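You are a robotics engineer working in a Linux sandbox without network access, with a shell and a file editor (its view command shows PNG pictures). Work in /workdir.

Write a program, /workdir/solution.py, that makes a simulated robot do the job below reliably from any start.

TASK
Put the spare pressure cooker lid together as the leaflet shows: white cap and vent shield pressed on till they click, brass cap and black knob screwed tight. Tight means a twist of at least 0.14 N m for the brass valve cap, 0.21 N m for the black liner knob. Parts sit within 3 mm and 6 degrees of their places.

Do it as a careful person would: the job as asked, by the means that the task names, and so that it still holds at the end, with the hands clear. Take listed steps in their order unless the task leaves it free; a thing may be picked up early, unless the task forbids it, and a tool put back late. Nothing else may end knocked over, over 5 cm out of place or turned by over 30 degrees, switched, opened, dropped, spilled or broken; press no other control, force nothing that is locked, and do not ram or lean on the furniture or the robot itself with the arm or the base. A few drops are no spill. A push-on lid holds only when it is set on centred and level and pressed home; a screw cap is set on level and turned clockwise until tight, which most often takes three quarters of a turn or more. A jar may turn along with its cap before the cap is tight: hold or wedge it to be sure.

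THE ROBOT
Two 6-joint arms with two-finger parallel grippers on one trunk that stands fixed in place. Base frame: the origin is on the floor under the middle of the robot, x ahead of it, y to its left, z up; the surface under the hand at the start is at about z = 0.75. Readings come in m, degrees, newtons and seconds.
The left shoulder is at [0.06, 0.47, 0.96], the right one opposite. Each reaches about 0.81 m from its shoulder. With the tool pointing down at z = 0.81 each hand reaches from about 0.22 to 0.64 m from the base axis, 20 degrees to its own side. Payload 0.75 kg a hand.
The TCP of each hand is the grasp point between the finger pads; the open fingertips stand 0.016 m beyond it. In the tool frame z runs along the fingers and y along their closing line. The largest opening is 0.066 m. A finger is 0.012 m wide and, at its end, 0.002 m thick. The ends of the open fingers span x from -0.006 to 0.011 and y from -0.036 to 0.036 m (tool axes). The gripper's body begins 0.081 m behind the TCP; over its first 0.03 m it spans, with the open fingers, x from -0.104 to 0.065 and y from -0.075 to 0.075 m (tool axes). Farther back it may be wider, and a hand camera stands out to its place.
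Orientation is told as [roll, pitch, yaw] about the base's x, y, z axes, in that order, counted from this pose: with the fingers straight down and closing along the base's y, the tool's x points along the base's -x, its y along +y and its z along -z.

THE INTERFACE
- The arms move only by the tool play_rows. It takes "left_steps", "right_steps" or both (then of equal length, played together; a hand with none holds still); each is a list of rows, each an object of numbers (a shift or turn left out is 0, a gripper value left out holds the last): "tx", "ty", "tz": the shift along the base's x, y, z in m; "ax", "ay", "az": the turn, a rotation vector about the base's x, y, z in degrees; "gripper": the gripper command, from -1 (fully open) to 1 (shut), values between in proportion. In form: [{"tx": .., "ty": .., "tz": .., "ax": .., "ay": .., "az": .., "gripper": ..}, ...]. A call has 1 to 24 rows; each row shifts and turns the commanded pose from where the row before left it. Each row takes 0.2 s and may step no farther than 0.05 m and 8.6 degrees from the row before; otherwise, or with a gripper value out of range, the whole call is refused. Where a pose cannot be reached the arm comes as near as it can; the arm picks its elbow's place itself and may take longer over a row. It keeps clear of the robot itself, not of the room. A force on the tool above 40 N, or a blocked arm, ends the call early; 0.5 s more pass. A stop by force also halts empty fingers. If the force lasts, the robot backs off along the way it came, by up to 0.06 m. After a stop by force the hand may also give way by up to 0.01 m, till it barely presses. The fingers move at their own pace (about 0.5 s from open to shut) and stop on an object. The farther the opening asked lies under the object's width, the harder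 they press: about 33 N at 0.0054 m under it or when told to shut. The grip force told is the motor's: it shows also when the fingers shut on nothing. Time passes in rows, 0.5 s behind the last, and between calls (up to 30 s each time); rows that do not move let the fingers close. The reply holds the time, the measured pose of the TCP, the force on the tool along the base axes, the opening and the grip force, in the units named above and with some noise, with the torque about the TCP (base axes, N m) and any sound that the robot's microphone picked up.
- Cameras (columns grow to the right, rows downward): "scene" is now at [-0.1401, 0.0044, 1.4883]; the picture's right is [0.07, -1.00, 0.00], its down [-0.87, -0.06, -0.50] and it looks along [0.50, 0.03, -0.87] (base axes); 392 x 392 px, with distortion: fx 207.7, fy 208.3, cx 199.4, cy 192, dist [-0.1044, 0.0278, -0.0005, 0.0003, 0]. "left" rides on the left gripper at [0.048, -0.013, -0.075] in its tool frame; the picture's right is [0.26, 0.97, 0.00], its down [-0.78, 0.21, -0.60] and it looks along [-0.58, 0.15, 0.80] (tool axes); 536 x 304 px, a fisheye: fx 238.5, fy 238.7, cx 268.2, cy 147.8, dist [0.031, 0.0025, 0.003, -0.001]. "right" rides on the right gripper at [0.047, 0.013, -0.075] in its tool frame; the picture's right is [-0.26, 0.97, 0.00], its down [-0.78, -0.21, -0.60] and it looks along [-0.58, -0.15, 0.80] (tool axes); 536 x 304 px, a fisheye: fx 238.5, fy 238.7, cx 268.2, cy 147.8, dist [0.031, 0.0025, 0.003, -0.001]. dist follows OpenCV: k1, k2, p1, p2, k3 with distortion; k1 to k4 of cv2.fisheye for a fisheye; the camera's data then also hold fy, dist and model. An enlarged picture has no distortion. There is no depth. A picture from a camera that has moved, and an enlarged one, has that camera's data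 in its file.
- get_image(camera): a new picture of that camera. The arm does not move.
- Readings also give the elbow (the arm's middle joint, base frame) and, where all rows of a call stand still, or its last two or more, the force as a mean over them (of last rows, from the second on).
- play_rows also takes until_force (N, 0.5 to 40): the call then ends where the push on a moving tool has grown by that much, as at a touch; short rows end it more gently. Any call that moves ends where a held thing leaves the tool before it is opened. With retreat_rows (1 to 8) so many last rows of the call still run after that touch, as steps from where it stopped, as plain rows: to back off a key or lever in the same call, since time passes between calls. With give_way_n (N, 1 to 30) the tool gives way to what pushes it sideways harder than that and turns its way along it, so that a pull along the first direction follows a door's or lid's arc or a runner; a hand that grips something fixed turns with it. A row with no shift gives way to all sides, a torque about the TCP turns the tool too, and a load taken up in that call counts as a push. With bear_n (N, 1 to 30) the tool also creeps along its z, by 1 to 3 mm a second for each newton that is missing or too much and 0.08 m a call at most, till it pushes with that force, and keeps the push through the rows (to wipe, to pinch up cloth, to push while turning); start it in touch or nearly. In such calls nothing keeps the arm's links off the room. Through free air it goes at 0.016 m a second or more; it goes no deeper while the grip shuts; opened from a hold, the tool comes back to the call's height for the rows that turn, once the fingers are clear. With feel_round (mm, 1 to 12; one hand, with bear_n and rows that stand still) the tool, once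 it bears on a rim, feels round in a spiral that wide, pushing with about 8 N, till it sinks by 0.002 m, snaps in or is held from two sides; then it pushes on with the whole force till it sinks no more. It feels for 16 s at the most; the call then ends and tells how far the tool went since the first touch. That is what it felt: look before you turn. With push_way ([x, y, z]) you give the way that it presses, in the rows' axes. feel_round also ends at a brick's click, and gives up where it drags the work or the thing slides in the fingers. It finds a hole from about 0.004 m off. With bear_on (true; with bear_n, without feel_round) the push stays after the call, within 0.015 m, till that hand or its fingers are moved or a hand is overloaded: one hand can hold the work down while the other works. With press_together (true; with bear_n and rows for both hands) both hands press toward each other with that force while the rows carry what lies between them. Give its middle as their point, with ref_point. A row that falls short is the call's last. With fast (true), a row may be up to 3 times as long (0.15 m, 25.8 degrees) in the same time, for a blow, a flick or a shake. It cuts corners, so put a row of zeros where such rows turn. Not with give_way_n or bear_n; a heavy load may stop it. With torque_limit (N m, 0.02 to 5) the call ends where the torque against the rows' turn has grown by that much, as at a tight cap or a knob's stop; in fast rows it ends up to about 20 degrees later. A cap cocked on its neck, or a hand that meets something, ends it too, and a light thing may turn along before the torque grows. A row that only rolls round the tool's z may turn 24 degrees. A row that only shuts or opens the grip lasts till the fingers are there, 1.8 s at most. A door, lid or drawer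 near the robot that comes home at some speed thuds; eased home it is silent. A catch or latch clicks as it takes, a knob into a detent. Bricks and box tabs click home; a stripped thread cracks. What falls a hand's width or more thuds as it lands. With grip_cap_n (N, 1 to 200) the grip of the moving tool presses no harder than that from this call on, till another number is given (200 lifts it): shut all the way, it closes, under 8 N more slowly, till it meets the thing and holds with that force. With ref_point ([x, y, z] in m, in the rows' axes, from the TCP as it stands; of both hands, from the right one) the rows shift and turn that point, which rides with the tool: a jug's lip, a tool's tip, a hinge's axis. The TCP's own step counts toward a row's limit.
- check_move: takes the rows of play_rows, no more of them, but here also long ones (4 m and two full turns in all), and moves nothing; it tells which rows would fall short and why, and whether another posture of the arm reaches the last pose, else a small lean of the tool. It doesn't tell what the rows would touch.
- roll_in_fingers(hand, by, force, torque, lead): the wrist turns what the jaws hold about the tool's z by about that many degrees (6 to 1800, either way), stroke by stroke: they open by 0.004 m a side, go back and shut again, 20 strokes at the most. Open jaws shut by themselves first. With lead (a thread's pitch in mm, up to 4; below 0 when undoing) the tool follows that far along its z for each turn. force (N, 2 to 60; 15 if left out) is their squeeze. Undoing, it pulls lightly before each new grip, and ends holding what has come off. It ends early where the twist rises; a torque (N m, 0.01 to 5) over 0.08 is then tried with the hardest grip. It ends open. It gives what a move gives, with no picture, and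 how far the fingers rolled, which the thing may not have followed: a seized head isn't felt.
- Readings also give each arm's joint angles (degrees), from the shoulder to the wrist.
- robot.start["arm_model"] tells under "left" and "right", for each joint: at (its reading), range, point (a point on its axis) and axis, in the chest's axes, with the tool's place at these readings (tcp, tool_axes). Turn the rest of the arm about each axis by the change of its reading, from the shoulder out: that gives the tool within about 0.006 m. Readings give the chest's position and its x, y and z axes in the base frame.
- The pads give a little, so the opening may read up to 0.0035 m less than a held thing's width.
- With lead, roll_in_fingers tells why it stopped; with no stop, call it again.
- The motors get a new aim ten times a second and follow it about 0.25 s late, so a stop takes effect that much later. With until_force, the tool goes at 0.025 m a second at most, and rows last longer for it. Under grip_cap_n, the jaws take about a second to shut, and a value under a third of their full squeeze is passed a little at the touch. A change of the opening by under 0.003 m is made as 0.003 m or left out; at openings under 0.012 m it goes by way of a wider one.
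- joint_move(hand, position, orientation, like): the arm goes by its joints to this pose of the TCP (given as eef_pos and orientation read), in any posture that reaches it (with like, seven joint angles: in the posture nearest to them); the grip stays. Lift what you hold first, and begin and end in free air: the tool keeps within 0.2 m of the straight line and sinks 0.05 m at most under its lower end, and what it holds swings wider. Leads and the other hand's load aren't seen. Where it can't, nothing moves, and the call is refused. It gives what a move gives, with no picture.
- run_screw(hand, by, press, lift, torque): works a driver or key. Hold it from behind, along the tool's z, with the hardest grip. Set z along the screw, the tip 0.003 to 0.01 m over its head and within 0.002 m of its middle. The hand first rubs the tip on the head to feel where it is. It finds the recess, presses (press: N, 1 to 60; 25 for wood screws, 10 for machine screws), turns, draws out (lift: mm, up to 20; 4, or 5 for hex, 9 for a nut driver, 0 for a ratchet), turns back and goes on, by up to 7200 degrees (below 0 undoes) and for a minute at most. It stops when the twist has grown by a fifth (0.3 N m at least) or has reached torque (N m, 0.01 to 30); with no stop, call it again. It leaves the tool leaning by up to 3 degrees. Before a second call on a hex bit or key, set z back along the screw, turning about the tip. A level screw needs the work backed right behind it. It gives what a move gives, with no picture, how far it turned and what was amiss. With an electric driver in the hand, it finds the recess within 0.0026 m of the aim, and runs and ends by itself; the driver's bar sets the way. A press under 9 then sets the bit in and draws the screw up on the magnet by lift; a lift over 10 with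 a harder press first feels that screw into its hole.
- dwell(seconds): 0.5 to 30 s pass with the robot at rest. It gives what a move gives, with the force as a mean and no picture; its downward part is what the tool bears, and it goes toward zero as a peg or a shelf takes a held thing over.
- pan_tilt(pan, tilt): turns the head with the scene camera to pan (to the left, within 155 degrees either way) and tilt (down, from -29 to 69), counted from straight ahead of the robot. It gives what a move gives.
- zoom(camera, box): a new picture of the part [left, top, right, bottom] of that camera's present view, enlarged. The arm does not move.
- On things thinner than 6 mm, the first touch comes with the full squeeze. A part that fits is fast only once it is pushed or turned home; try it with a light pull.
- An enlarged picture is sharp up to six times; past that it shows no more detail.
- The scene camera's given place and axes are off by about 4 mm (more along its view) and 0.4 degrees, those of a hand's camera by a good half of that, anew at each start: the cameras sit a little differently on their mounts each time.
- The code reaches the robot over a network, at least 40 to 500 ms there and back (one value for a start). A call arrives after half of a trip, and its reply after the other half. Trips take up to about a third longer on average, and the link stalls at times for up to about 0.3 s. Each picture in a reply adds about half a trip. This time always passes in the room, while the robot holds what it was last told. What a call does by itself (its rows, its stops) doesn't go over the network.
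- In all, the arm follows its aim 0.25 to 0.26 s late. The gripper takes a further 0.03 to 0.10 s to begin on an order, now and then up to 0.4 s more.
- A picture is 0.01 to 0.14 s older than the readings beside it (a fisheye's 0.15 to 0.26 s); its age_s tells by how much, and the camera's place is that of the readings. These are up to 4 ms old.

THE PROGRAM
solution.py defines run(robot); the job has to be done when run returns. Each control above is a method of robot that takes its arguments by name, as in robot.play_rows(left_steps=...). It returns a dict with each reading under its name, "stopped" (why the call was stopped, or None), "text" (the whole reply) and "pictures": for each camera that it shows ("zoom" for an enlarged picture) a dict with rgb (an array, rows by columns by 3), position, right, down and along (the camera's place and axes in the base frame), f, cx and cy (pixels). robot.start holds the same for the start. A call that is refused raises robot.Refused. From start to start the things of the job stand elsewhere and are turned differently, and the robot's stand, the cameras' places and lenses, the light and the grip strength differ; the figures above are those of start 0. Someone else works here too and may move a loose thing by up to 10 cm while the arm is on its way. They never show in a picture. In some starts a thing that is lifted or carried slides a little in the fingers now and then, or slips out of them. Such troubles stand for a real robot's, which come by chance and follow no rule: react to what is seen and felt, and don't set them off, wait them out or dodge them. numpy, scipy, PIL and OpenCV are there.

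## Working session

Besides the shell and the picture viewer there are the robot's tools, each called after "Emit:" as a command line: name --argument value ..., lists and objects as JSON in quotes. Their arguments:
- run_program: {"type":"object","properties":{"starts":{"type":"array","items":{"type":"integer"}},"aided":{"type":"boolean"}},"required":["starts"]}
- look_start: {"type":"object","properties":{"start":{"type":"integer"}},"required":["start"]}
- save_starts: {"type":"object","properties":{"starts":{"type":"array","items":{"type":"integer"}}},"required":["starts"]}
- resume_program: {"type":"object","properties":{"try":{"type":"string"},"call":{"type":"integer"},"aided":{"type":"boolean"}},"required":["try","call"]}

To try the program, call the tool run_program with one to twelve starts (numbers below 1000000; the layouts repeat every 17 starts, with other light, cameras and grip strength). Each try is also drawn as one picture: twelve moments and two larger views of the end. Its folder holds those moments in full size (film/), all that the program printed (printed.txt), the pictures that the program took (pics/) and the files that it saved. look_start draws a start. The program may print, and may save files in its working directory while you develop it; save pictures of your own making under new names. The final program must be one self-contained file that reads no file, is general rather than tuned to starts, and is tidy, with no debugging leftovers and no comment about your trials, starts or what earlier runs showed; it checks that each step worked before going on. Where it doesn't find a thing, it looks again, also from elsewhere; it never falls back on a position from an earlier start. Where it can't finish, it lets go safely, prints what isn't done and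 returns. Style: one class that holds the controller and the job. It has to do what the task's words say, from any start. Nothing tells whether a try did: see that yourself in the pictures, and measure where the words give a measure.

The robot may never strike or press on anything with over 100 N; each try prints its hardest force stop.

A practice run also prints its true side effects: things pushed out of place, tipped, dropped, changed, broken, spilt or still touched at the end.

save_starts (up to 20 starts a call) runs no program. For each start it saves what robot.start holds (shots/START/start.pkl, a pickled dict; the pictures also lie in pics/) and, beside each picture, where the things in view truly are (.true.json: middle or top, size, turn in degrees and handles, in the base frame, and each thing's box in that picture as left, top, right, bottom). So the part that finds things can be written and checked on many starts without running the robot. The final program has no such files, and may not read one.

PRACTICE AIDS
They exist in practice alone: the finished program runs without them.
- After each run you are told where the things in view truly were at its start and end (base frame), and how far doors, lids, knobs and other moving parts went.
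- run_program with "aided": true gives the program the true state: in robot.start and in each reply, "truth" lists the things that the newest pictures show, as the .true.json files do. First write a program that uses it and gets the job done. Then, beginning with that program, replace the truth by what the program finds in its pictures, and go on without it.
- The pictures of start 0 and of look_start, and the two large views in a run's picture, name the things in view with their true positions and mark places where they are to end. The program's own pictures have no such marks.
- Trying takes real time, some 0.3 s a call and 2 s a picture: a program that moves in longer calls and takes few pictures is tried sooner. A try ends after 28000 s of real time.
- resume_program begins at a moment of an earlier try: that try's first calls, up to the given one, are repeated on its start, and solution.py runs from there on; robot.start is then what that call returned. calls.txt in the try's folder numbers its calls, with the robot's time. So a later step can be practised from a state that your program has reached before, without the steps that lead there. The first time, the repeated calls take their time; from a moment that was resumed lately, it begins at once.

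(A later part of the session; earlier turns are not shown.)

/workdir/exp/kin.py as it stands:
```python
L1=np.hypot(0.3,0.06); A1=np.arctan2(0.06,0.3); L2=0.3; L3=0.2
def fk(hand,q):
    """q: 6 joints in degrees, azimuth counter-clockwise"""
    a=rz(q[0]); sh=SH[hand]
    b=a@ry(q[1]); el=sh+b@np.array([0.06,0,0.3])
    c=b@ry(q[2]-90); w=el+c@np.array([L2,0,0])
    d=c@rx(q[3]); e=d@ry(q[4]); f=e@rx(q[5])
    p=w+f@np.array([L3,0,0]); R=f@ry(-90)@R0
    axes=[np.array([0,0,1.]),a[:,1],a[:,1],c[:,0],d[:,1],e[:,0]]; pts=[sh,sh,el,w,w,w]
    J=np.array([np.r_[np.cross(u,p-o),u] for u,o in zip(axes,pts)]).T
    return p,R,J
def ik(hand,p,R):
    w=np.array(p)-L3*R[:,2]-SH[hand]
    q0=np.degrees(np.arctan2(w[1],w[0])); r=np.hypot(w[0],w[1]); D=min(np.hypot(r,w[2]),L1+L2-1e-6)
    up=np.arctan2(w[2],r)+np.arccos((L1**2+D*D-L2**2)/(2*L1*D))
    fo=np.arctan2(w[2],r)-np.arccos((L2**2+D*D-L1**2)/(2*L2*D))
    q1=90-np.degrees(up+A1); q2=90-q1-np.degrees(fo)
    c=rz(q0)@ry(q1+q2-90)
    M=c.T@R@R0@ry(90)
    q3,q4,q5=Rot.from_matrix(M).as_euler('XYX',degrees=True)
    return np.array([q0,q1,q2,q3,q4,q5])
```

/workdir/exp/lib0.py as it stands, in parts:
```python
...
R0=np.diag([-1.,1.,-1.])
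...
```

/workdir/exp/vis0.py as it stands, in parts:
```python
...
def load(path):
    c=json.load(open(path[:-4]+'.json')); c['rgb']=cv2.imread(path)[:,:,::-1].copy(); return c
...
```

```bash
cd /workdir; cat exp/vis0.py; cat exp/e5.py; cat mont.py
```

```text
import json, glob, os
def load(path):
    c=json.load(open(path[:-4]+'.json')); c['rgb']=cv2.imread(path)[:,:,::-1].copy(); return c
def prep(c):
    c=dict(c); c['C']=np.array(c['position'],float)
    U,_,V=np.linalg.svd(np.array([c['right'],c['down'],c['along']],float)); c['R']=(U@V).T
    im=cv2.GaussianBlur(c['rgb'].astype(np.float32),(0,0),0.8)
    c['gx']=cv2.Sobel(im,-1,1,0,scale=1/8); c['gy']=cv2.Sobel(im,-1,0,1,scale=1/8)
    return c
def proj(c,X):
    z=np.maximum(X[...,2],1e-4); a=X[...,0]/z; b=X[...,1]/z; m=c.get('model')
    if m=='fisheye':
        r=np.maximum(np.hypot(X[...,0],X[...,1]),1e-9); t=np.arctan2(r,X[...,2]); k=c['dist']; t2=t*t
        s=t*(1+t2*(k[0]+t2*(k[1]+t2*(k[2]+t2*k[3]))))/r; a=X[...,0]*s; b=X[...,1]*s
    elif m=='radial':
        k=c['dist']; r2=a*a+b*b; s=1+r2*(k[0]+r2*(k[1]+r2*k[4]))
        a,b=a*s+2*k[2]*a*b+k[3]*(r2+2*a*a),b*s+k[2]*(r2+2*b*b)+2*k[3]*a*b
    return np.stack([c['cx']+c['f']*a,c['cy']+c.get('fy',c['f'])*b],-1)
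def solid(profile):
    g=np.zeros((400,600),np.uint8); p=np.array(profile)[:,:2]; z0=p[:,1].min()
    cv2.fillPoly(g,[np.round((p-[0,z0])/0.2*16).astype(np.int32)],1,shift=4)
    return cv2.erode(np.pad(g,((1,0),(0,0))),np.ones((3,3),np.uint8))[1:],z0
def edges(bodies,eye,ds=1.5,frozen=None):
    """bodies: (xy, profile[(r,z,flag)]) in mm in the object's frame."""
    P=[];T=[];I=[]
    for bi,(xy,prof) in enumerate(bodies):
        o=np.array([xy[0],xy[1],0.]); e=eye-o
        for vi,(r,z,flag) in enumerate(prof):
            if flag&1:
                n=int(min(max(2*np.pi*r/ds,16),110)); a=np.arange(n)*2*np.pi/n
                P.append(o+np.c_[r*np.cos(a),r*np.sin(a),np.full(n,z)]); T.append(np.c_[-np.sin(a),np.cos(a),np.zeros(n)])
                I.append(np.c_[np.full(n,bi),np.full(n,vi),a,np.zeros(n)])
            if flag&2:
                r2,z2,_=prof[vi+1]; l=np.hypot(r2-r,z2-z); nr,nz=(z2-z)/l,(r-r2)/l
                cs=(nr*r+nz*(z-e[2]))/(nr*np.hypot(e[0],e[1])+1e-12)
                if abs(cs)<1:
                    n=max(int(l/ds),1); s=(np.arange(n)+.5)/n
                    for sg in (1,-1):
                        a=np.arctan2(e[1],e[0])+sg*np.arccos(cs); u=np.array([np.cos(a),np.sin(a),0])
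                        t=u*(r2-r)+[0,0,z2-z]
                        P.append(o+u*r+[0,0,z]+s[:,None]*t); T.append(np.tile(t/l,(n,1))); I.append(np.c_[np.full(n,bi),np.full(n,vi),np.full(n,a),s])
    P=np.vstack(P);T=np.vstack(T);I=np.vstack(I)
    d=eye-P; d/=np.linalg.norm(d,axis=1,keepdims=True)
    S=P[:,None]+d[:,None]*np.arange(1,70,1.2)[None,:,None]
    ok=np.ones(len(P),bool)
    for xy,prof in bodies:
        g,z0=solid(prof)
        ri=(np.hypot(S[...,0]-xy[0],S[...,1]-xy[1])/0.2+.5).astype(int); zi=np.floor((S[...,2]-z0)/0.2+.5).astype(int)
        m=(ri<600)&(zi>=0)&(zi<400); hit=np.zeros(m.shape,bool); hit[m]=g[zi[m],ri[m]]>0; ok&=~hit.any(1)
    return P[ok],T[ok],I[ok]
def screen(c,R,t,P,T):
    X=P@R.T+t; uv=proj(c,X); d=proj(c,X+0.05*T@R.T)-uv; d/=np.linalg.norm(d,axis=1,keepdims=True)+1e-12
    return X,uv,np.c_[-d[:,1],d[:,0]]
def inside(c,uv,m=3):
    h,w=c['rgb'].shape[:2]; ok=(uv[:,0]>m)&(uv[:,0]<w-1-m)&(uv[:,1]>m)&(uv[:,1]<h-1-m)
    if 'mask' in c: ok[ok]=c['mask'][uv[ok,1].astype(int),uv[ok,0].astype(int)]==0
    return ok
def resp(c,uv,n,s):
    Q=(uv[:,None]+n[:,None]*s[None,:,None]).astype(np.float32)
    gx=cv2.remap(c['gx'],Q[...,0],Q[...,1],cv2.INTER_CUBIC); gy=cv2.remap(c['gy'],Q[...,0],Q[...,1],cv2.INTER_CUBIC)
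    nx,ny=n[:,0,None,None],n[:,1,None,None]
    return np.linalg.norm(gx*nx+gy*ny,axis=2),np.linalg.norm(gx*ny-gy*nx,axis=2)
def match(c,uv,n,w):
    s=np.arange(-w-.5,w+.6,.5); a,b=resp(c,uv,n,s)
    pk=(a[:,1:-1]>=a[:,:-2])&(a[:,1:-1]>a[:,2:]); q=np.maximum(a-1.5*b,0)[:,1:-1]; q=q/(q+6)
    sc=pk*q*np.exp(-.5*(s[1:-1]/(0.7*w))**2); k=sc.argmax(1); i=np.arange(len(k))
    l,m,r=a[i,k],a[i,k+1],a[i,k+2]
    return s[k+1]+0.25*(l-r)/np.minimum(l-2*m+r,-1e-6), q[i,k]*(sc[i,k]>0)
def refine(c,bodies,R,t,ws=(6,4,3,2,2),ds=1.5):
    for w in ws:
        P,T,I=edges(bodies,-R.T@t,ds); X,uv,n=screen(c,R,t,P,T); ok=inside(c,uv); P,X,uv,n,I=P[ok],X[ok],uv[ok],n[ok],I[ok]
        if len(P)<20: return R,t,0,None
        d,q=match(c,uv,n,w)
        G=np.stack([((proj(c,X+0.01*e)-uv)*n).sum(1)/0.01 for e in np.eye(3)],1)
        J=np.c_[G,np.cross(X-t,G)]; x=np.zeros(6)
        for it in range(6):
            e=d-J@x; W=q/(1+(e/(0.25*w))**2)**2
            x=np.linalg.solve(J.T@(J*W[:,None])+np.diag([.003]*3+[30]*3),J.T@(W*d))
        R=Rot.from_rotvec(x[3:]).as_matrix()@R; t=t+x[:3]
    return R,t,np.mean(q*np.exp(-.5*(e/0.7)**2)),(I,uv+n*d[:,None],n,W,e)
def omaps(c,sig=1.5):
    out=[]
    for k in range(8):
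        co,si=np.cos(k*np.pi/8),np.sin(k*np.pi/8)
        a=np.linalg.norm(c['gx']*co+c['gy']*si,axis=2); b=np.linalg.norm(c['gx']*si-c['gy']*co,axis=2)
        q=np.maximum(a-1.2*b,0); q=q/(q+6)
        if 'mask' in c: q[c['mask']>0]=0.1
        out.append(cv2.GaussianBlur(q,(0,0),sig)-0.7*cv2.GaussianBlur(q,(0,0),sig*4))
    return out
def coarse(c,bodies,R,t,rad=40):
    M=[np.pad(m,rad+1) for m in omaps(c)]; res=[]
    P,T,I=edges(bodies,-R.T@t,2.0); v=t/np.linalg.norm(t)
    for rot in (-4,-2,0,2,4):
        for sc in (0.94,0.97,1,1.03,1.06):
            R2=Rot.from_rotvec(v*rot,degrees=True).as_matrix()@R; t2=t*sc
            X,uv,n=screen(c,R2,t2,P,T); ok=inside(c,uv,0); k=np.round(np.arctan2(n[:,1],n[:,0])/(np.pi/8)).astype(int)%8
            A=np.zeros((2*rad+1,2*rad+1),np.float32)
            for (u,w),kk in zip(np.round(uv[ok]).astype(int),k[ok]): A+=M[kk][w+1:w+2*rad+2,u+1:u+2*rad+2]
            j,i=np.unravel_index(A.argmax(),A.shape)
            u0=proj(c,t2); ax=np.linalg.svd(v[None])[2][1:]
            G=np.stack([(proj(c,t2+1e-3*np.cross(a,t2))-u0)/1e-3 for a in ax],1)
            Q=Rot.from_rotvec(np.linalg.solve(G,[i-rad,j-rad])@ax).as_matrix()
            res.append((A.max(),Q@R2,Q@t2))
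    res.sort(key=lambda r:-r[0])
    return max((refine(c,bodies,r[1],r[2],ds=2.0) for r in res[:5]),key=lambda r:r[2])
def draw(c,bodies,R,t,z=2):
    im=cv2.resize(c['rgb'][:,:,::-1],None,fx=z,fy=z,interpolation=cv2.INTER_CUBIC)
    P,T,I=edges(bodies,-R.T@t); X,uv,n=screen(c,R,t,P,T)
    for u in uv[inside(c,uv)]: cv2.circle(im,tuple(np.round(((u+.5)*z-.5)*8).astype(int)),6,(255,0,255),-1,cv2.LINE_AA,3)
    return im
def lid(p):
    f=0.
    def seat(r,h,ri,ch): return [(ri,f,0),(r,f,2),(r,h,1),(ri+ch,h,1),(ri,h-ch,0)]
    return [((0,0),[(0,f,0),(p['cr'],f,2),(p['cr'],p['ch'],1),(p['sr'],p['ch'],2),(p['sr'],p['sh']-.8,0),(p['sr']-.8,p['sh'],1),(0,p['sh'],0)]),
      ((p['bx'],p['by']),seat(p['br'],p['bh'],p['bi'],p['bc'])),
      ((p['fx'],p['fy']),seat(p['fr'],p['fh'],p['fi'],p['fc'])),
      ((p['vx'],p['vy']),[(p['vi'],f,0),(p['vr'],f,2),(p['vr'],p['vh']-p['vc'],0),(p['vt'],p['vh'],1),(p['vi'],p['vh'],1)]),
      ((0,0),[(p['wi'],f,0),(p['wo'],f,0),(p['wo'],p['wh'],1),(p['wi'],p['wh'],1)]),
      ((0,0),[(p['ri'],-5,0),(p['ro'],-5,0),(p['ro'],p['rh'],1),(p['ri'],p['rh'],1)])]
LP=dict(cr=12,ch=10,sr=3.95,sh=37.1,bx=-52,by=0,br=9,bh=14,bi=5.25,bc=1,fx=30,fy=-46,fr=9,fh=14,fi=4.1,fc=1,vx=32,vy=44,vi=1.75,vr=8.5,vh=16,vc=2,vt=7.05,wi=89.3,wo=92.25,wh=8.5,ri=107.4,ro=112,rh=13)
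def fitlid(c,R,t,rad=40):
    B=lid(LP); best=coarse(c,B,R,t,rad); rng=np.random.default_rng(0)
    for k in range(6):
        R1,t1=best[:2]
        if k: R1=Rot.from_rotvec(rng.normal(0,1.5,3),degrees=True).as_matrix()@R1; t1=t1*(1+rng.normal(0,0.012))
        if k%2==0: R1,t1,_,_=refine(c,B[:4],R1,t1,ws=(4,3,2))
        r=refine(c,B,R1,t1,ws=(4,3,2,2),ds=2.0)
        if r[2]>best[2]: best=r
    return best
def run(robot):
    x=X(robot); T=dict(x.truth); h='left'
    L=np.array(T['spare cooker lid']['centre']); hd=heading(h,L); u=rz(hd)[:,0]
    x.move('right',[0.3,-0.45,1.05]); x.call('pan_tilt',pan=0,tilt=48)
    def go(p,R):
        for i in range(3): x.move(h,p,R)
    def lid(t):
        x.call('get_image',camera='scene'); x.log(t,x.truth['spare cooker lid'])
    p=L-u*0.15; p[2]=0.87; x.move(h,p,tool(hd,40)); p[2]=0.795; go(p,tool(hd,40)); x.call('zoom',camera=h,box=[148,0,388,240])
    p[2]=0.88; x.move(h,p)
    p=L*[1,1,0]+[0,0,0.87]; go(p,tool(hd,22)); p[2]=0.832; go(p,tool(hd,22)); x.grip(h,1); x.call('zoom',camera=h,box=[168,20,368,220]); x.show(h); lid('grasp')
    for i in range(3):
        x.call('play_rows',left_steps=x.rows(-u*0.025,np.zeros(3),8)); x.show(h); lid('drag')
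    x.call('zoom',camera=h,box=[168,20,368,220])
    x.call('dwell',seconds=1); x.show(h,'dw')
    x.call('play_rows',left_steps=x.rows(np.array([0,0,0.04]),np.zeros(3),8)); x.call('dwell',seconds=1); x.show(h,'lift'); lid('lift')
    x.call('play_rows',left_steps=x.rows(np.array([0,0,-0.04]),np.zeros(3),8)); x.show(h); lid('down')
    x.grip(h,-1); x.call('play_rows',left_steps=x.rows(np.array([0,0,0.06]),np.zeros(3),8)); x.grip(h,1)
    L=np.array(x.truth['spare cooker lid']['centre'])
    for r in (0.055,0.08):
        p=L-u*r+rz(hd)[:,1]*0.015; p[2]=0.85; go(p,tool(hd,0)); p[2]=0.822; go(p,tool(hd,0)); x.show(h,'above')
        o=x.call('play_rows',left_steps=[{}]*12,bear_n=28,bear_on=True); x.show(h,'press'); lid('press'); x.log(o['text'].split('\n')[-1])
        x.call('play_rows',left_steps=x.rows(np.array([0,0,0.05]),np.zeros(3),6)); x.show(h,'up')
    x.save()
import sys, cv2, numpy as np
def mont(files, out, cols=2, scale=1.0):
    ims=[cv2.imread(f) if isinstance(f,str) else f for f in files]
    ims=[cv2.resize(i,None,fx=scale,fy=scale,interpolation=cv2.INTER_CUBIC) for i in ims]
    h=max(i.shape[0] for i in ims); w=max(i.shape[1] for i in ims)
    rows=(len(ims)+cols-1)//cols
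    M=np.zeros((rows*h,cols*w,3),np.uint8)
    for k,i in enumerate(ims):
        r,c=divmod(k,cols); M[r*h:r*h+i.shape[0],c*w:c*w+i.shape[1]]=i
        if isinstance(files[k],str): cv2.putText(M,files[k].split('/')[-1][:-4],(c*w+2,r*h+12),0,0.4,(0,255,255),1)
    cv2.imwrite(out,M)
if __name__=='__main__':
    mont(sys.argv[4:], sys.argv[1], int(sys.argv[2]), float(sys.argv[3]))
```

View /workdir/start0/pics/000_scene.png

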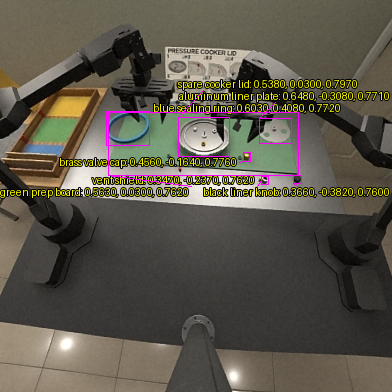

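```bash
cd /workdir; ls runs/004_start0 runs/004_start0/pics runs/007_start2/pics | head -100; python3 - <<'E'
import json,glob
for s in range(17):
    f=glob.glob(f'shots/{s}/pics/*scene.true.json')[0]
    T=json.load(open(f))
    if isinstance(T,dict): print(T.keys()); break
    print(s, ' | '.join(f"{t['name'].split()[-2][:3]}{t['name'].split()[-1][:3]} {t['centre'][0]:.3f},{t['centre'][1]:.3f},{t['centre'][2]:.3f} t{t.get('tilt',0):.0f}" for t in T if 'board' not in t['name']))
E
```

```text
runs/004_start0:
calls.txt
film
film.png
pics
printed.txt
solution.py

runs/004_start0/pics:
000_left.json
000_left.png
000_right.json
000_right.png
000_scene.json
000_scene.png
003_scene.json
003_scene.png
004_zoom.json
004_zoom.png
005_zoom.json
005_zoom.png
006_zoom.json
006_zoom.png
007_zoom.json
007_zoom.png
008_zoom.json
008_zoom.png
009_zoom.json
009_zoom.png
010_zoom.json
010_zoom.png
011_zoom.json
011_zoom.png

runs/007_start2/pics:
000_left.json
000_left.png
000_right.json
000_right.png
000_scene.json
000_scene.png
010_zoom.json
010_zoom.png
015_zoom.json
015_zoom.png
023_zoom.json
023_zoom.png
027_zoom.json
027_zoom.png
037_zoom.json
037_zoom.png
042_zoom.json
042_zoom.png
050_zoom.json
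050_zoom.png
055_zoom.json
055_zoom.png
063_zoom.json
063_zoom.png
068_zoom.json
068_zoom.png
076_zoom.json
076_zoom.png
081_zoom.json
081_zoom.png
089_zoom.json
089_zoom.png
094_zoom.json
094_zoom.png
104_zoom.json
104_zoom.png
108_zoom.json
108_zoom.png
116_zoom.json
116_zoom.png
117_left.json
117_left.png
120_zoom.json
120_zoom.png
123_zoom.json
123_zoom.png
124_left.json
124_left.png
128_zoom.json
128_zoom.png
135_zoom.json
135_zoom.png
136_right.json
136_right.png
139_zoom.json
139_zoom.png
143_zoom.json
143_zoom.png
144_right.json
144_right.png
147_zoom.json
147_zoom.png
dict_keys(['time_s', 'things'])
```

```bash
cd /workdir; python3 - <<'E'
import json,glob
for s in range(17):
    T={}
    for f in glob.glob(f'shots/{s}/pics/*.true.json'):
        for t in json.load(open(f))['things']: T[t['name']]=t
    print(s, ' | '.join(f"{t['name'].split()[-2][:3]}{t['name'].split()[-1][:3]} {t['centre'][0]:.3f},{t['centre'][1]:.3f},{t['centre'][2]:.3f} t{t.get('tilt',0):.0f}" for n,t in sorted(T.items()) if 'board' not in t['name']))
print(T)
E
python3 mont.py tmp/a.png 3 1.0 runs/004_start0/pics/0*_zoom.png; python3 mont.py tmp/b.png 6 0.5 $(ls runs/007_start2/pics/*_zoom.png | head -24)
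```

```text
0 linpla 0.648,-0.308,0.771 t0 | linkno 0.366,-0.382,0.760 t0 | searin 0.603,0.408,0.772 t0 | valcap 0.456,-0.164,0.776 t0 | redflo 0.370,0.121,0.762 t0 | valplu 0.347,-0.219,0.763 t0 | coolid 0.538,0.030,0.797 t0 | venshi 0.347,-0.237,0.762 t180 | flocap 0.395,0.038,0.769 t0
1 linpla 0.607,-0.395,0.771 t0 | linkno 0.414,-0.365,0.772 t0 | searin 0.544,0.285,0.772 t0 | valcap 0.341,0.013,0.764 t0 | redflo 0.377,-0.099,0.762 t0 | valplu 0.381,-0.285,0.763 t0 | coolid 0.538,-0.070,0.797 t0 | venshi 0.349,-0.231,0.762 t0 | flocap 0.351,-0.028,0.760 t90
2 linpla 0.585,-0.216,0.771 t0 | linkno 0.444,-0.440,0.760 t180 | searin 0.661,0.367,0.772 t0 | valcap 0.360,-0.128,0.763 t90 | redflo 0.341,0.161,0.762 t0 | valplu 0.423,-0.325,0.775 t0 | coolid 0.538,0.030,0.797 t0 | venshi 0.379,-0.364,0.762 t0 | flocap 0.356,0.260,0.757 t180
3 linpla 0.637,-0.375,0.771 t0 | linkno 0.353,-0.132,0.760 t0 | searin 0.559,0.216,0.772 t0 | valcap 0.338,-0.221,0.764 t0 | redflo 0.385,-0.194,0.762 t0 | valplu 0.389,-0.453,0.755 t90 | coolid 0.538,-0.020,0.797 t0 | venshi 0.482,-0.277,0.774 t0 | flocap 0.368,-0.035,0.757 t0
4 linpla 0.634,-0.225,0.771 t0 | linkno 0.412,-0.092,0.760 t0 | searin 0.573,0.381,0.772 t0 | valcap 0.452,-0.330,0.776 t0 | redflo 0.411,0.046,0.762 t0 | valplu 0.413,-0.203,0.763 t0 | coolid 0.588,0.080,0.797 t0 | venshi 0.449,-0.239,0.774 t0 | flocap 0.412,0.142,0.757 t0
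5 linpla 0.619,-0.306,0.771 t0 | linkno 0.335,-0.202,0.760 t0 | searin 0.588,0.210,0.772 t0 | valcap 0.426,-0.312,0.776 t0 | redflo 0.405,-0.042,0.774 t0 | valplu 0.365,-0.082,0.763 t0 | coolid 0.538,-0.070,0.797 t0 | venshi 0.394,-0.185,0.774 t0 | flocap 0.413,0.113,0.769 t0
6 linpla 0.601,-0.456,0.771 t0 | linkno 0.496,-0.213,0.772 t0 | searin 0.587,0.192,0.772 t0 | valcap 0.345,-0.295,0.764 t0 | redflo 0.402,0.234,0.774 t0 | valplu 0.500,-0.309,0.775 t0 | coolid 0.538,-0.070,0.797 t0 | venshi 0.338,-0.092,0.762 t0 | flocap 0.394,-0.069,0.769 t0
7 linpla 0.628,-0.392,0.771 t0 | linkno 0.406,-0.366,0.772 t0 | searin 0.611,0.181,0.772 t0 | valcap 0.400,-0.506,0.776 t0 | redflo 0.479,0.032,0.774 t0 | valplu 0.515,-0.011,0.775 t0 | coolid 0.538,-0.170,0.797 t0 | venshi 0.353,-0.229,0.762 t0 | flocap 0.345,-0.117,0.760 t90
8 linpla 0.610,-0.441,0.771 t0 | linkno 0.367,-0.411,0.760 t0 | searin 0.598,0.185,0.772 t0 | valcap 0.371,-0.300,0.763 t90 | redflo 0.337,0.018,0.762 t0 | valplu 0.359,-0.123,0.763 t0 | coolid 0.538,-0.070,0.797 t0 | venshi 0.430,-0.230,0.774 t0 | flocap 0.396,-0.119,0.769 t0
9 linpla 0.608,-0.304,0.771 t0 | linkno 0.457,-0.167,0.772 t0 | searin 0.558,0.363,0.772 t0 | valcap 0.356,0.025,0.764 t90 | redflo 0.355,0.220,0.762 t0 | valplu 0.368,-0.183,0.755 t90 | coolid 0.538,0.030,0.797 t0 | venshi 0.357,-0.264,0.762 t0 | flocap 0.401,0.080,0.769 t0
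10 linpla 0.642,-0.252,0.771 t0 | linkno 0.349,-0.295,0.760 t0 | searin 0.569,0.405,0.772 t0 | valcap 0.360,0.096,0.763 t89 | redflo 0.373,-0.020,0.756 t90 | valplu 0.381,0.039,0.763 t0 | coolid 0.538,0.030,0.797 t0 | venshi 0.342,-0.106,0.762 t0 | flocap 0.415,0.183,0.769 t0
11 linpla 0.611,-0.216,0.771 t0 | linkno 0.380,-0.264,0.767 t30 | searin 0.605,0.458,0.772 t0 | valcap 0.429,-0.116,0.776 t0 | redflo 0.435,0.394,0.774 t0 | valplu 0.343,0.138,0.763 t0 | coolid 0.538,0.080,0.797 t0 | venshi 0.334,-0.193,0.762 t0 | flocap 0.347,0.066,0.757 t0
12 linpla 0.569,-0.250,0.771 t0 | linkno 0.383,-0.367,0.768 t35 | searin 0.581,0.304,0.772 t0 | valcap 0.350,-0.024,0.764 t0 | redflo 0.438,0.228,0.774 t0 | valplu 0.360,-0.093,0.763 t0 | coolid 0.538,-0.020,0.797 t0 | venshi 0.352,-0.184,0.762 t0 | flocap 0.360,0.043,0.757 t0
13 linpla 0.592,-0.196,0.771 t0 | linkno 0.355,-0.104,0.760 t0 | searin 0.618,0.403,0.772 t0 | valcap 0.411,-0.209,0.776 t0 | redflo 0.402,0.014,0.774 t0 | valplu 0.355,-0.053,0.763 t0 | coolid 0.538,0.030,0.797 t0 | venshi 0.435,-0.284,0.774 t0 | flocap 0.363,0.289,0.757 t180
14 linpla 0.538,-0.342,0.771 t0 | linkno 0.360,-0.401,0.760 t0 | searin 0.542,0.258,0.772 t0 | valcap 0.455,-0.528,0.763 t90 | redflo 0.498,0.072,0.774 t0 | valplu 0.369,-0.183,0.763 t0 | coolid 0.538,-0.070,0.797 t0 | venshi 0.341,-0.236,0.762 t0 | flocap 0.359,-0.140,0.757 t180
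15 linpla 0.576,-0.344,0.771 t0 | linkno 0.354,-0.187,0.760 t0 | searin 0.608,0.349,0.772 t0 | valcap 0.360,-0.264,0.763 t90 | redflo 0.374,-0.076,0.762 t0 | valplu 0.352,0.006,0.763 t0 | coolid 0.538,0.030,0.797 t0 | venshi 0.427,-0.191,0.774 t0 | flocap 0.453,0.289,0.769 t0
16 linpla 0.683,-0.389,0.771 t0 | linkno 0.435,-0.501,0.767 t32 | searin 0.599,0.295,0.772 t0 | valcap 0.455,-0.372,0.776 t0 | redflo 0.360,-0.053,0.762 t0 | valplu 0.386,-0.269,0.763 t0 | coolid 0.538,-0.070,0.797 t0 | venshi 0.366,-0.317,0.763 t90 | flocap 0.381,-0.017,0.757 t0
{'red float': {'name': 'red float', 'centre': [0.36, -0.053, 0.762], 'size': [0.012, 0.012, 0.024], 'yaw': 103.0, 'tilt': 0, 'foot_top_z': [0.75, 0.774], 'box': [167, 18, 180, 29]}, 'safety valve plunger': {'name': 'safety valve plunger', 'centre': [0.386, -0.269, 0.763], 'size': [0.01, 0.01, 0.026], 'yaw': 148.0, 'tilt': 0, 'foot_top_z': [0.75, 0.776], 'box': [55, 24, 69, 35]}, 'blue sealing ring': {'name': 'blue sealing ring', 'centre': [0.599, 0.295, 0.772], 'size': [0.208, 0.208, 0.02], 'yaw': 93.0, 'tilt': 0, 'foot_top_z': [0.762, 0.782], 'box': [285, 145, 384, 221]}, 'aluminum liner plate': {'name': 'aluminum liner plate', 'centre': [0.683, -0.389, 0.771], 'size': [0.17, 0.17, 0.018], 'yaw': -173.0, 'tilt': 0, 'foot_top_z': [0.762, 0.78]}, 'white float cap': {'name': 'white float cap', 'centre': [0.381, -0.017, 0.757], 'size': [0.02, 0.02, 0.015], 'yaw': 171.0, 'tilt': 0, 'foot_top_z': [0.75, 0.765], 'box': [188, 32, 205, 48]}, 'brass valve cap': {'name': 'brass valve cap', 'centre': [0.455, -0.372, 0.776], 'size': [0.027, 0.027, 0.029], 'yaw': 113.0, 'tilt': 0, 'foot_top_z': [0.762, 0.791], 'box': [16, 51, 38, 75]}, 'vent shield': {'name': 'vent shield', 'centre': [0.366, -0.317, 0.763], 'size': [0.026, 0.026, 0.025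], 'yaw': 86.0, 'tilt': 90, 'foot_top_z': [0.747, 0.778], 'box': [32, 3, 56, 31]}, 'black liner knob': {'name': 'black liner knob', 'centre': [0.435, -0.501, 0.767], 'size': [0.032, 0.032, 0.021], 'yaw': 106.0, 'tilt': 32, 'foot_top_z': [0.748, 0.786], 'box': [-6, 38, 4, 58]}, 'spare cooker lid': {'name': 'spare cooker lid', 'centre': [0.538, -0.07, 0.797], 'size': [0.224, 0.224, 0.071], 'yaw': -90.0, 'tilt': 0, 'foot_top_z': [0.762, 0.833], 'box': [90, 62, 218, 188]}, 'green prep board': {'name': 'green prep board', 'centre': [0.563, -0.07, 0.762], 'size': [0.84, 0.34, 0.024], 'yaw': -90.0, 'tilt': 0, 'foot_top_z': [0.75, 0.774], 'box': [-13, -25, 403, 216]}}
```

View /workdir/tmp/a.png

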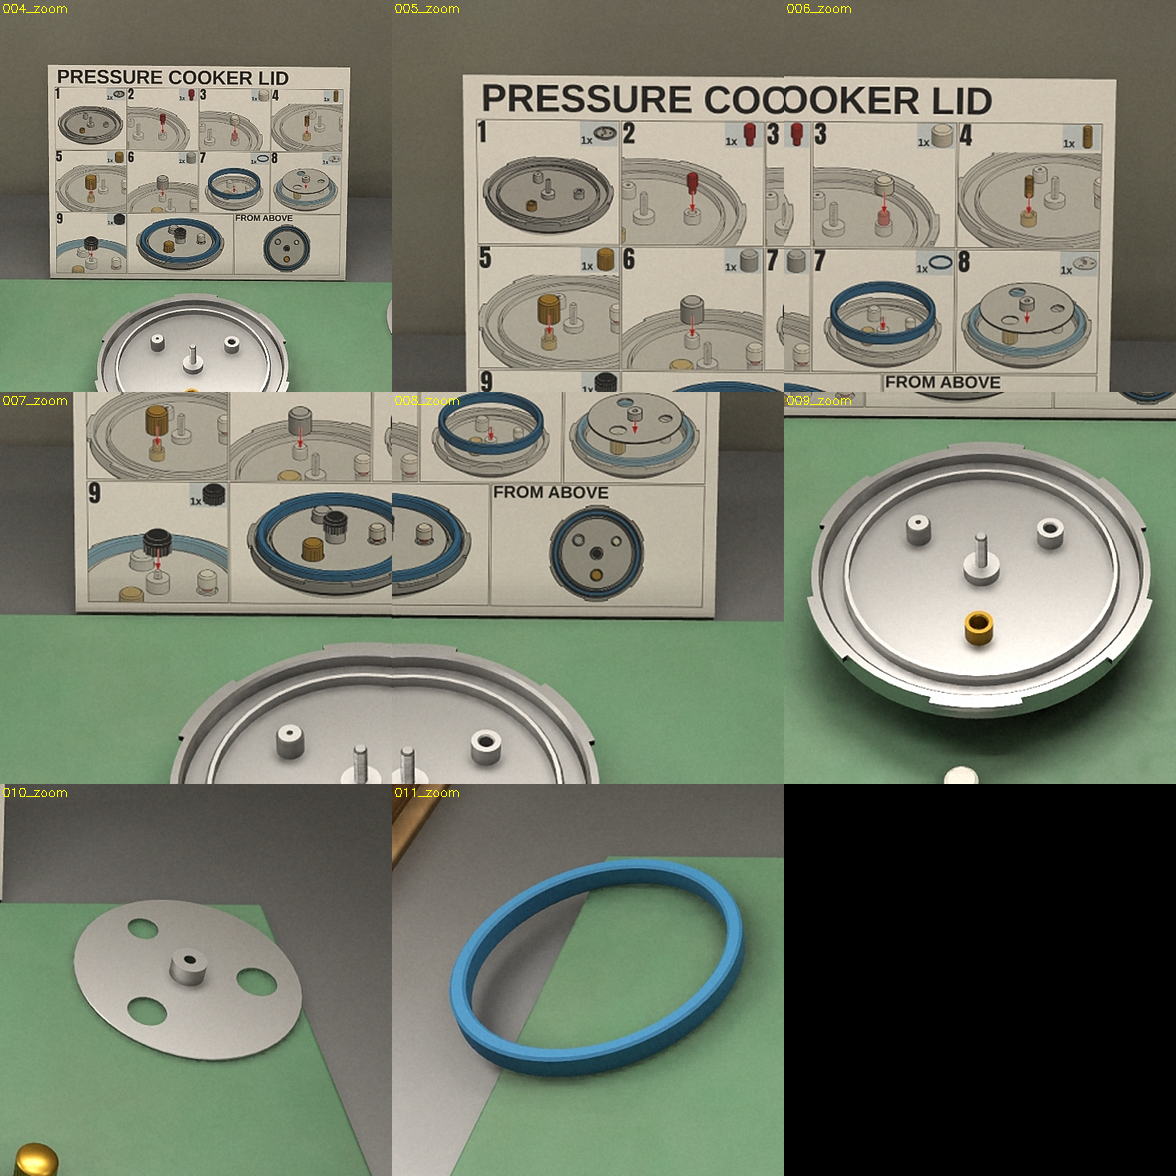

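View /workdir/tmp/b.png

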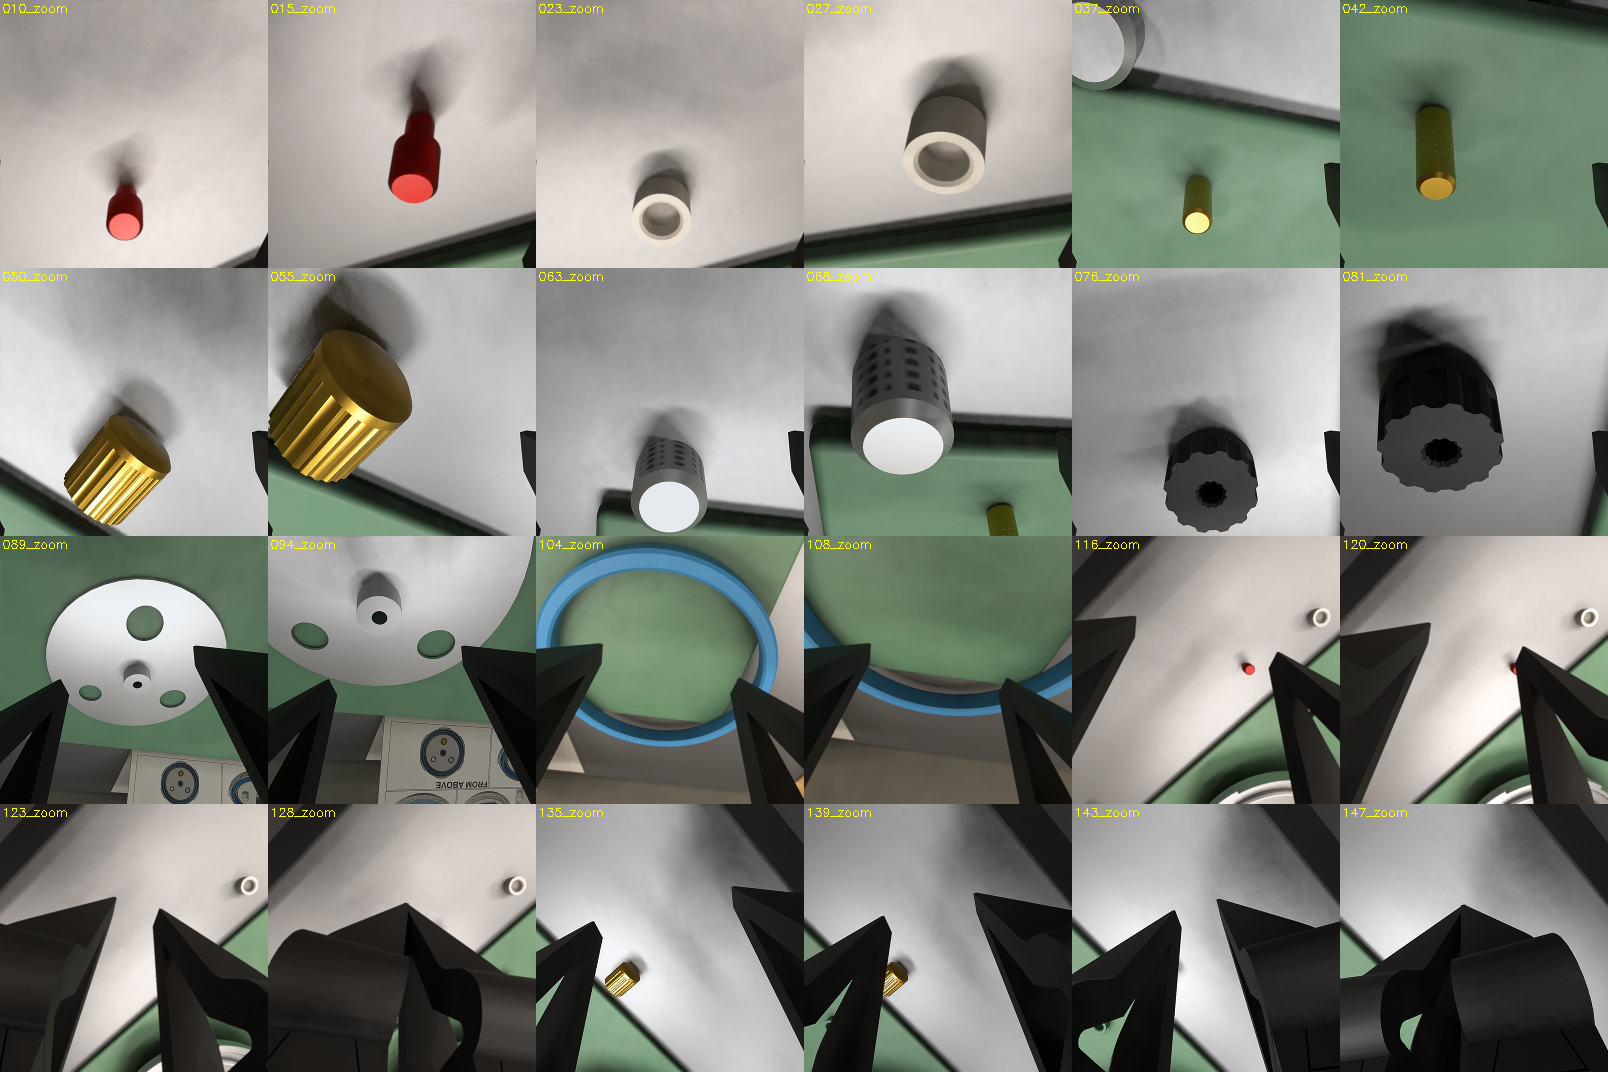

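```bash
cd /workdir; cat exp/e4.py; cut -c1-230 runs/009_start13/log.txt | tail -14; python3 - <<'E'
import pickle
s=pickle.load(open('shots/0/start.pkl','rb'))
print(s['arm_model']['left'])
print({k:v for k,v in s['pictures']['left'].items() if k!='rgb'})
print([k for k in s])
E
```

```text
def run(robot):
    x=X(robot); h='left'
    cmd=list(x.pose(h))
    def goq(qs,**k):
        rows=[]
        for q in qs:
            p,R,_=fk(h,q); rv=Rot.from_matrix(R@cmd[1].T).as_rotvec(degrees=True); rows+=x.rows(p-cmd[0],rv,1); cmd[:]=p,R
        for i in range(0,len(rows),24): x.call('play_rows',left_steps=rows[i:i+24],**k)
    def line(q,n): q0=ik(h,*cmd); goq([q0+(q-q0)*(i+1)/n for i in range(n)])
    def show(t): x.log(t,np.round(ik(h,*cmd)-ik(h,*x.pose(h)),2),x.r[h+'_contact_force'],x.r[h+'_moment'])
    x.call('play_rows',left_steps=[{}]); show('zero')
    for tgt in (([0.35,0.2,0.9],25),([0.53,0.04,0.88],30)):
        q=ik(h,tgt[0],tool(heading(h,tgt[0]),tgt[1])); line(q,22); show('arrive')
        x.call('dwell',seconds=1); show('dwell1'); x.call('dwell',seconds=4); show('dwell5')
        for s in (1,-1,1,-1):
            line(q+s*np.array([2,-2,2,2,2,2]),5); show('out'); line(q,5); show('from%d'%s); x.call('dwell',seconds=1); show(' dwell')
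        for s in (1,-1):
          for amp,hold in ((1.2,1),(2.5,1),(1.2,2)):
            line(q+s*np.array([2,-2,2,2,2,2]),5); line(q,5)
            A=amp*np.array([.4,-.6,1,.6,.6,.6])
            goq([q+A*k for k in (1,-.85,.7,-.55,.42,-.3,.2,-.1,0) for _ in range(hold)]); show(f'dither {s} {amp} {hold}')
    x.save()
lift {'name': 'spare cooker lid', 'centre': [0.48, 0.086, 0.811], 'size': [0.224, 0.224, 0.071], 'yaw': -52.0, 'tilt': 2, 'foot_top_z': [0.771, 0.85]}
 38.1 [0.4829, 0.0796, 0.8347] [-0.2, -21.9, -42.2] F [0.5, -0.9, 1.0] M [-0.01, 0.34, -0.05] w 0.0072 32.8 q [42.7, 38.7, 0.0, 78.4, 0.1, 41.1, 0.3]
down {'name': 'spare cooker lid', 'centre': [0.487, 0.079, 0.801], 'size': [0.224, 0.224, 0.071], 'yaw': -53.0, 'tilt': 3, 'foot_top_z': [0.76, 0.842]}
above 49.0 [0.4565, 0.1302, 0.8196] [0.0, 0.7, -42.6] F [-9.6, 8.0, -0.1] M [-0.08, -0.21, -0.03] w 0.0 22.6 q [40.6, 43.3, 0.0, 69.8, 0.0, 67.6, -2.1]
press 52.2 [0.46, 0.1237, 0.8157] [0.0, -1.0, -42.8] F [-10.3, 9.6, 31.9] M [0.3, 0.34, -0.04] w 0.0 23.0 q [40.8, 43.8, 0.0, 69.8, 0.1, 65.5, -2.1]
press {'name': 'spare cooker lid', 'centre': [0.493, 0.077, 0.797], 'size': [0.224, 0.224, 0.071], 'yaw': -48.0, 'tilt': 0, 'foot_top_z': [0.762, 0.833]}
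head pan, tilt: [0.0, 48.0]
up 54.4 [0.4523, 0.1311, 0.8215] [-0.1, 2.5, -42.8] F [0.8, -0.3, -5.6] M [-0.1, -0.13, -0.02] w 0.0 23.3 q [40.8, 43.6, 0.0, 68.9, 0.1, 70.0, -2.0]
above 60.2 [0.4382, 0.1443, 0.8241] [-0.2, 0.0, -42.5] F [-10.0, 8.6, 11.5] M [-0.08, -0.11, -0.02] w 0.0 23.0 q [40.6, 38.0, 0.0, 78.9, 0.3, 63.1, -2.0]
STOPPED play_rows stopped in row 6 (left hand): the force on the tool passed its limit at 40 N (the readings are from after the stop); the commanded pose is now the measured one
press 61.9 [0.4407, 0.1457, 0.8243] [-0.2, -0.2, -42.4] F [0.8, -0.1, -0.2] M [0.13, 0.11, -0.03] w 0.0 0.1 q [40.4, 38.0, 0.0, 78.9, 0.2, 63.0, -2.1]
press {'name': 'spare cooker lid', 'centre': [0.494, 0.077, 0.797], 'size': [0.224, 0.224, 0.071], 'yaw': -48.0, 'tilt': 0, 'foot_top_z': [0.762, 0.833]}
stopped in row 6 (left hand): the force on the tool passed its limit at 40 N (the readings are from after the stop); the commanded pose is now the measured one
up 64.2 [0.4378, 0.1473, 0.8607] [-0.2, 1.2, -42.4] F [0.3, -0.3, -5.7] M [-0.08, -0.19, -0.03] w 0.0 0.2 q [40.4, 35.3, 0.0, 76.2, 0.2, 69.7, -2.1]
{'at': [50.04, 6.38, 0.0, 74.72, 0.13, 99.76, 49.83], 'range': [[-175.0, 175.0], [-104.0, 70.0], [0.0, 0.0], [2.0, 178.0], [-175.0, 175.0], [-105.0, 126.0], [-175.0, 175.0]], 'point': [[0.06, 0.47, -0.048], [0.06, 0.47, 0.0], [0.06, 0.47, 0.0], [0.1194, 0.3991, 0.2915], [0.2463, 0.2476, 0.3224], [0.3098, 0.1719, 0.3379], [0.3086, 0.173, 0.2332]], 'axis': [[0.0, 0.0, -1.0], [0.7665, 0.6423, 0.0], [0.0, 0.0, 0.0], [0.7665, 0.6423, 0.0], [-0.6346, 0.7573, -0.1546], [0.7667, 0.642, -0.0023], [0.0115, -0.0102, 0.9999]], 'slides': [False, False, False, False, False, False, False], 'tcp': [0.3076, 0.1739, 0.1382], 'tool_axes': [[-0.9999, 0.0031, 0.0107], [0.0033, 0.9999, 0.0101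], [-0.0107, 0.0102, -0.9999]]}
{'position': array([0.2615, 0.1604, 1.174 ]), 'right': array([-0.254 ,  0.9671,  0.0132]), 'down': array([0.7822, 0.1974, 0.5909]), 'along': array([ 0.5689,  0.1604, -0.8066]), 'f': 238.5, 'cx': 268.2, 'cy': 147.8, 'fy': 238.7, 'dist': array([ 0.031 ,  0.0025,  0.003 , -0.001 ]), 'model': 'fisheye', 'age_s': 0.173}
['stopped', 'text', 'time_s', 'left_eef_pos', 'left_orientation', 'left_contact_force', 'left_moment', 'left_width', 'left_grip_force', 'left_joint angles', 'left_elbow', 'right_eef_pos', 'right_orientation', 'right_contact_force', 'right_moment', 'right_width', 'right_grip_force', 'right_joint angles', 'right_elbow', 'chest position', 'chest axes', 'head pan, tilt', 'pictures', 'arm_model']
```

```bash
cd /workdir; python3 mont.py tmp/a.png 4 0.75 $(ls runs/007_start2/pics/*_zoom.png | tail -8)
```

```text
(no output)
```

View /workdir/tmp/a.png

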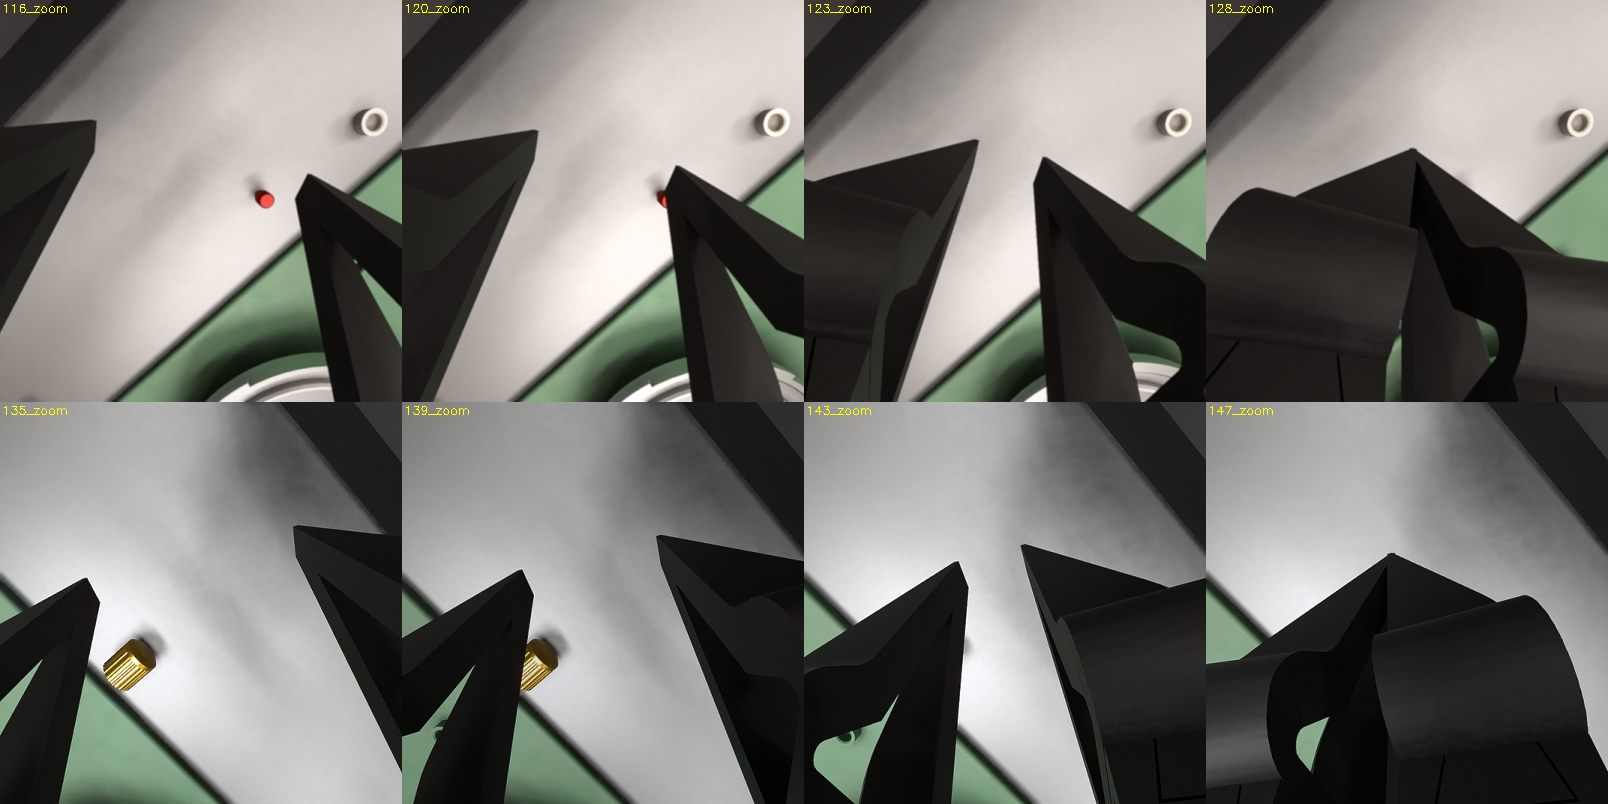

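```bash
cd /workdir; cat > tmp/k1.py <<'E'
exec(open('exp/lib0.py').read()); exec(open('exp/kin.py').read())
import glob
np.set_printoptions(precision=2,suppress=True,linewidth=160)
for d in ['runs/008_start0','runs/008_start3','runs/006_start0','runs/006_start2','runs/007_start9']:
    D=pickle.load(open(d+'/data.pkl','rb')); s=pickle.load(open('shots/%s/start.pkl'%d.split('start')[1],'rb'))
    for h in ('left','right'):
        p=np.array(s[h+'_eef_pos']); R=Rot.from_euler('xyz',s[h+'_orientation'],degrees=True).as_matrix()@R0
        E=[];T=[];Q=[]
        for name,k,r,_ in D:
            if name=='play_rows' and h+'_steps' in k:
                for row in k[h+'_steps']:
                    p=p+[row.get(a,0) for a in ('tx','ty','tz')]; R=Rot.from_rotvec([row.get(a,0) for a in ('ax','ay','az')],degrees=True).as_matrix()@R
                if r['stopped']: break
                q=ik(h,r[h+'_eef_pos'],Rot.from_euler('xyz',r[h+'_orientation'],degrees=True).as_matrix()@R0); qc=ik(h,p,R)
                J=fk(h,q)[2]; tau=-J.T@np.r_[r[h+'_contact_force'],r[h+'_moment']]
                if q[4]>20 and q[4]<160 and np.abs(qc-q).max()<4: E.append(qc-q);T.append(tau);Q.append(q)
        E=np.array(E);T=np.array(T)
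        if len(E)<15: continue
        print(d,h,len(E))
        o=[]
        for j in range(6):
            A=np.c_[T[:,j],np.ones(len(E))]; x=np.linalg.lstsq(A,E[:,j],rcond=None)[0]; o.append([x[0],x[1],np.std(E[:,j]-A@x),np.abs(T[:,j]).max()])
        print(np.array(o).T)
E
python3 tmp/k1.py
```

```text
runs/008_start0 left 55
[[ 0.03  0.55  0.18  1.04  0.09  1.45]
 [-0.39  0.25 -0.78  1.75 -0.16 -1.81]
 [ 0.16  0.68  0.41  0.53  0.4   0.6 ]
 [ 0.66  1.8   3.25  0.22  2.6   0.1 ]]
runs/008_start3 left 55
[[-0.14  0.39  0.17  1.96  0.11  1.62]
 [-0.49  0.24 -0.58  2.02 -0.36 -2.11]
 [ 0.2   0.78  0.41  0.59  0.41  0.7 ]
 [ 0.77  1.45  3.61  0.23  2.65  0.13]]
runs/006_start0 left 16
[[ 0.43  0.2  -0.    0.52  0.23  1.94]
 [-0.09 -0.16 -0.54  0.93 -0.61 -0.68]
 [ 0.31  0.64  1.15  1.13  1.22  1.13]
 [ 0.62  2.28  3.35  0.25  2.84  0.1 ]]
runs/006_start0 right 16
[[-0.07 -0.47  0.1  -0.61  0.01  6.21]
 [ 0.15 -1.1   0.48 -0.6  -1.   -0.02]
 [ 0.34  0.96  1.14  1.02  1.09  0.78]
 [ 1.14  1.88  3.76  0.42  3.47  0.09]]
runs/006_start2 left 16
[[ 0.06  0.11 -0.02  1.25  0.25 -1.29]
 [-0.17 -0.7   0.54  0.67 -0.64 -0.86]
 [ 0.33  0.7   0.82  0.96  1.01  0.93]
 [ 0.8   2.67  3.73  0.22  3.15  0.07]]
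runs/006_start2 right 16
[[-0.13 -0.01  0.07 -0.42  0.01  2.52]
 [ 0.19 -0.55  0.11 -0.67 -0.75  0.4 ]
 [ 0.36  1.01  1.37  1.09  1.31  0.82]
 [ 1.37  2.13  3.97  0.23  3.39  0.07]]
runs/007_start9 left 36
[[-0.18  0.48  0.21  0.96 -0.11  0.31]
 [-0.31  0.47 -0.55  0.82 -0.25 -0.7 ]
 [ 0.12  0.47  0.5   0.38  0.4   0.49]
 [ 0.35  2.64  2.92  0.17  1.9   0.05]]
runs/007_start9 right 34
[[-0.25  0.42  0.31  1.01 -0.25 -0.85]
 [ 0.54  0.95 -0.48 -1.35 -1.01  1.36]
 [ 0.24  0.49  0.62  0.64  0.5   0.89]
 [ 0.77  2.81  2.91  0.28  2.02  0.08]]
```

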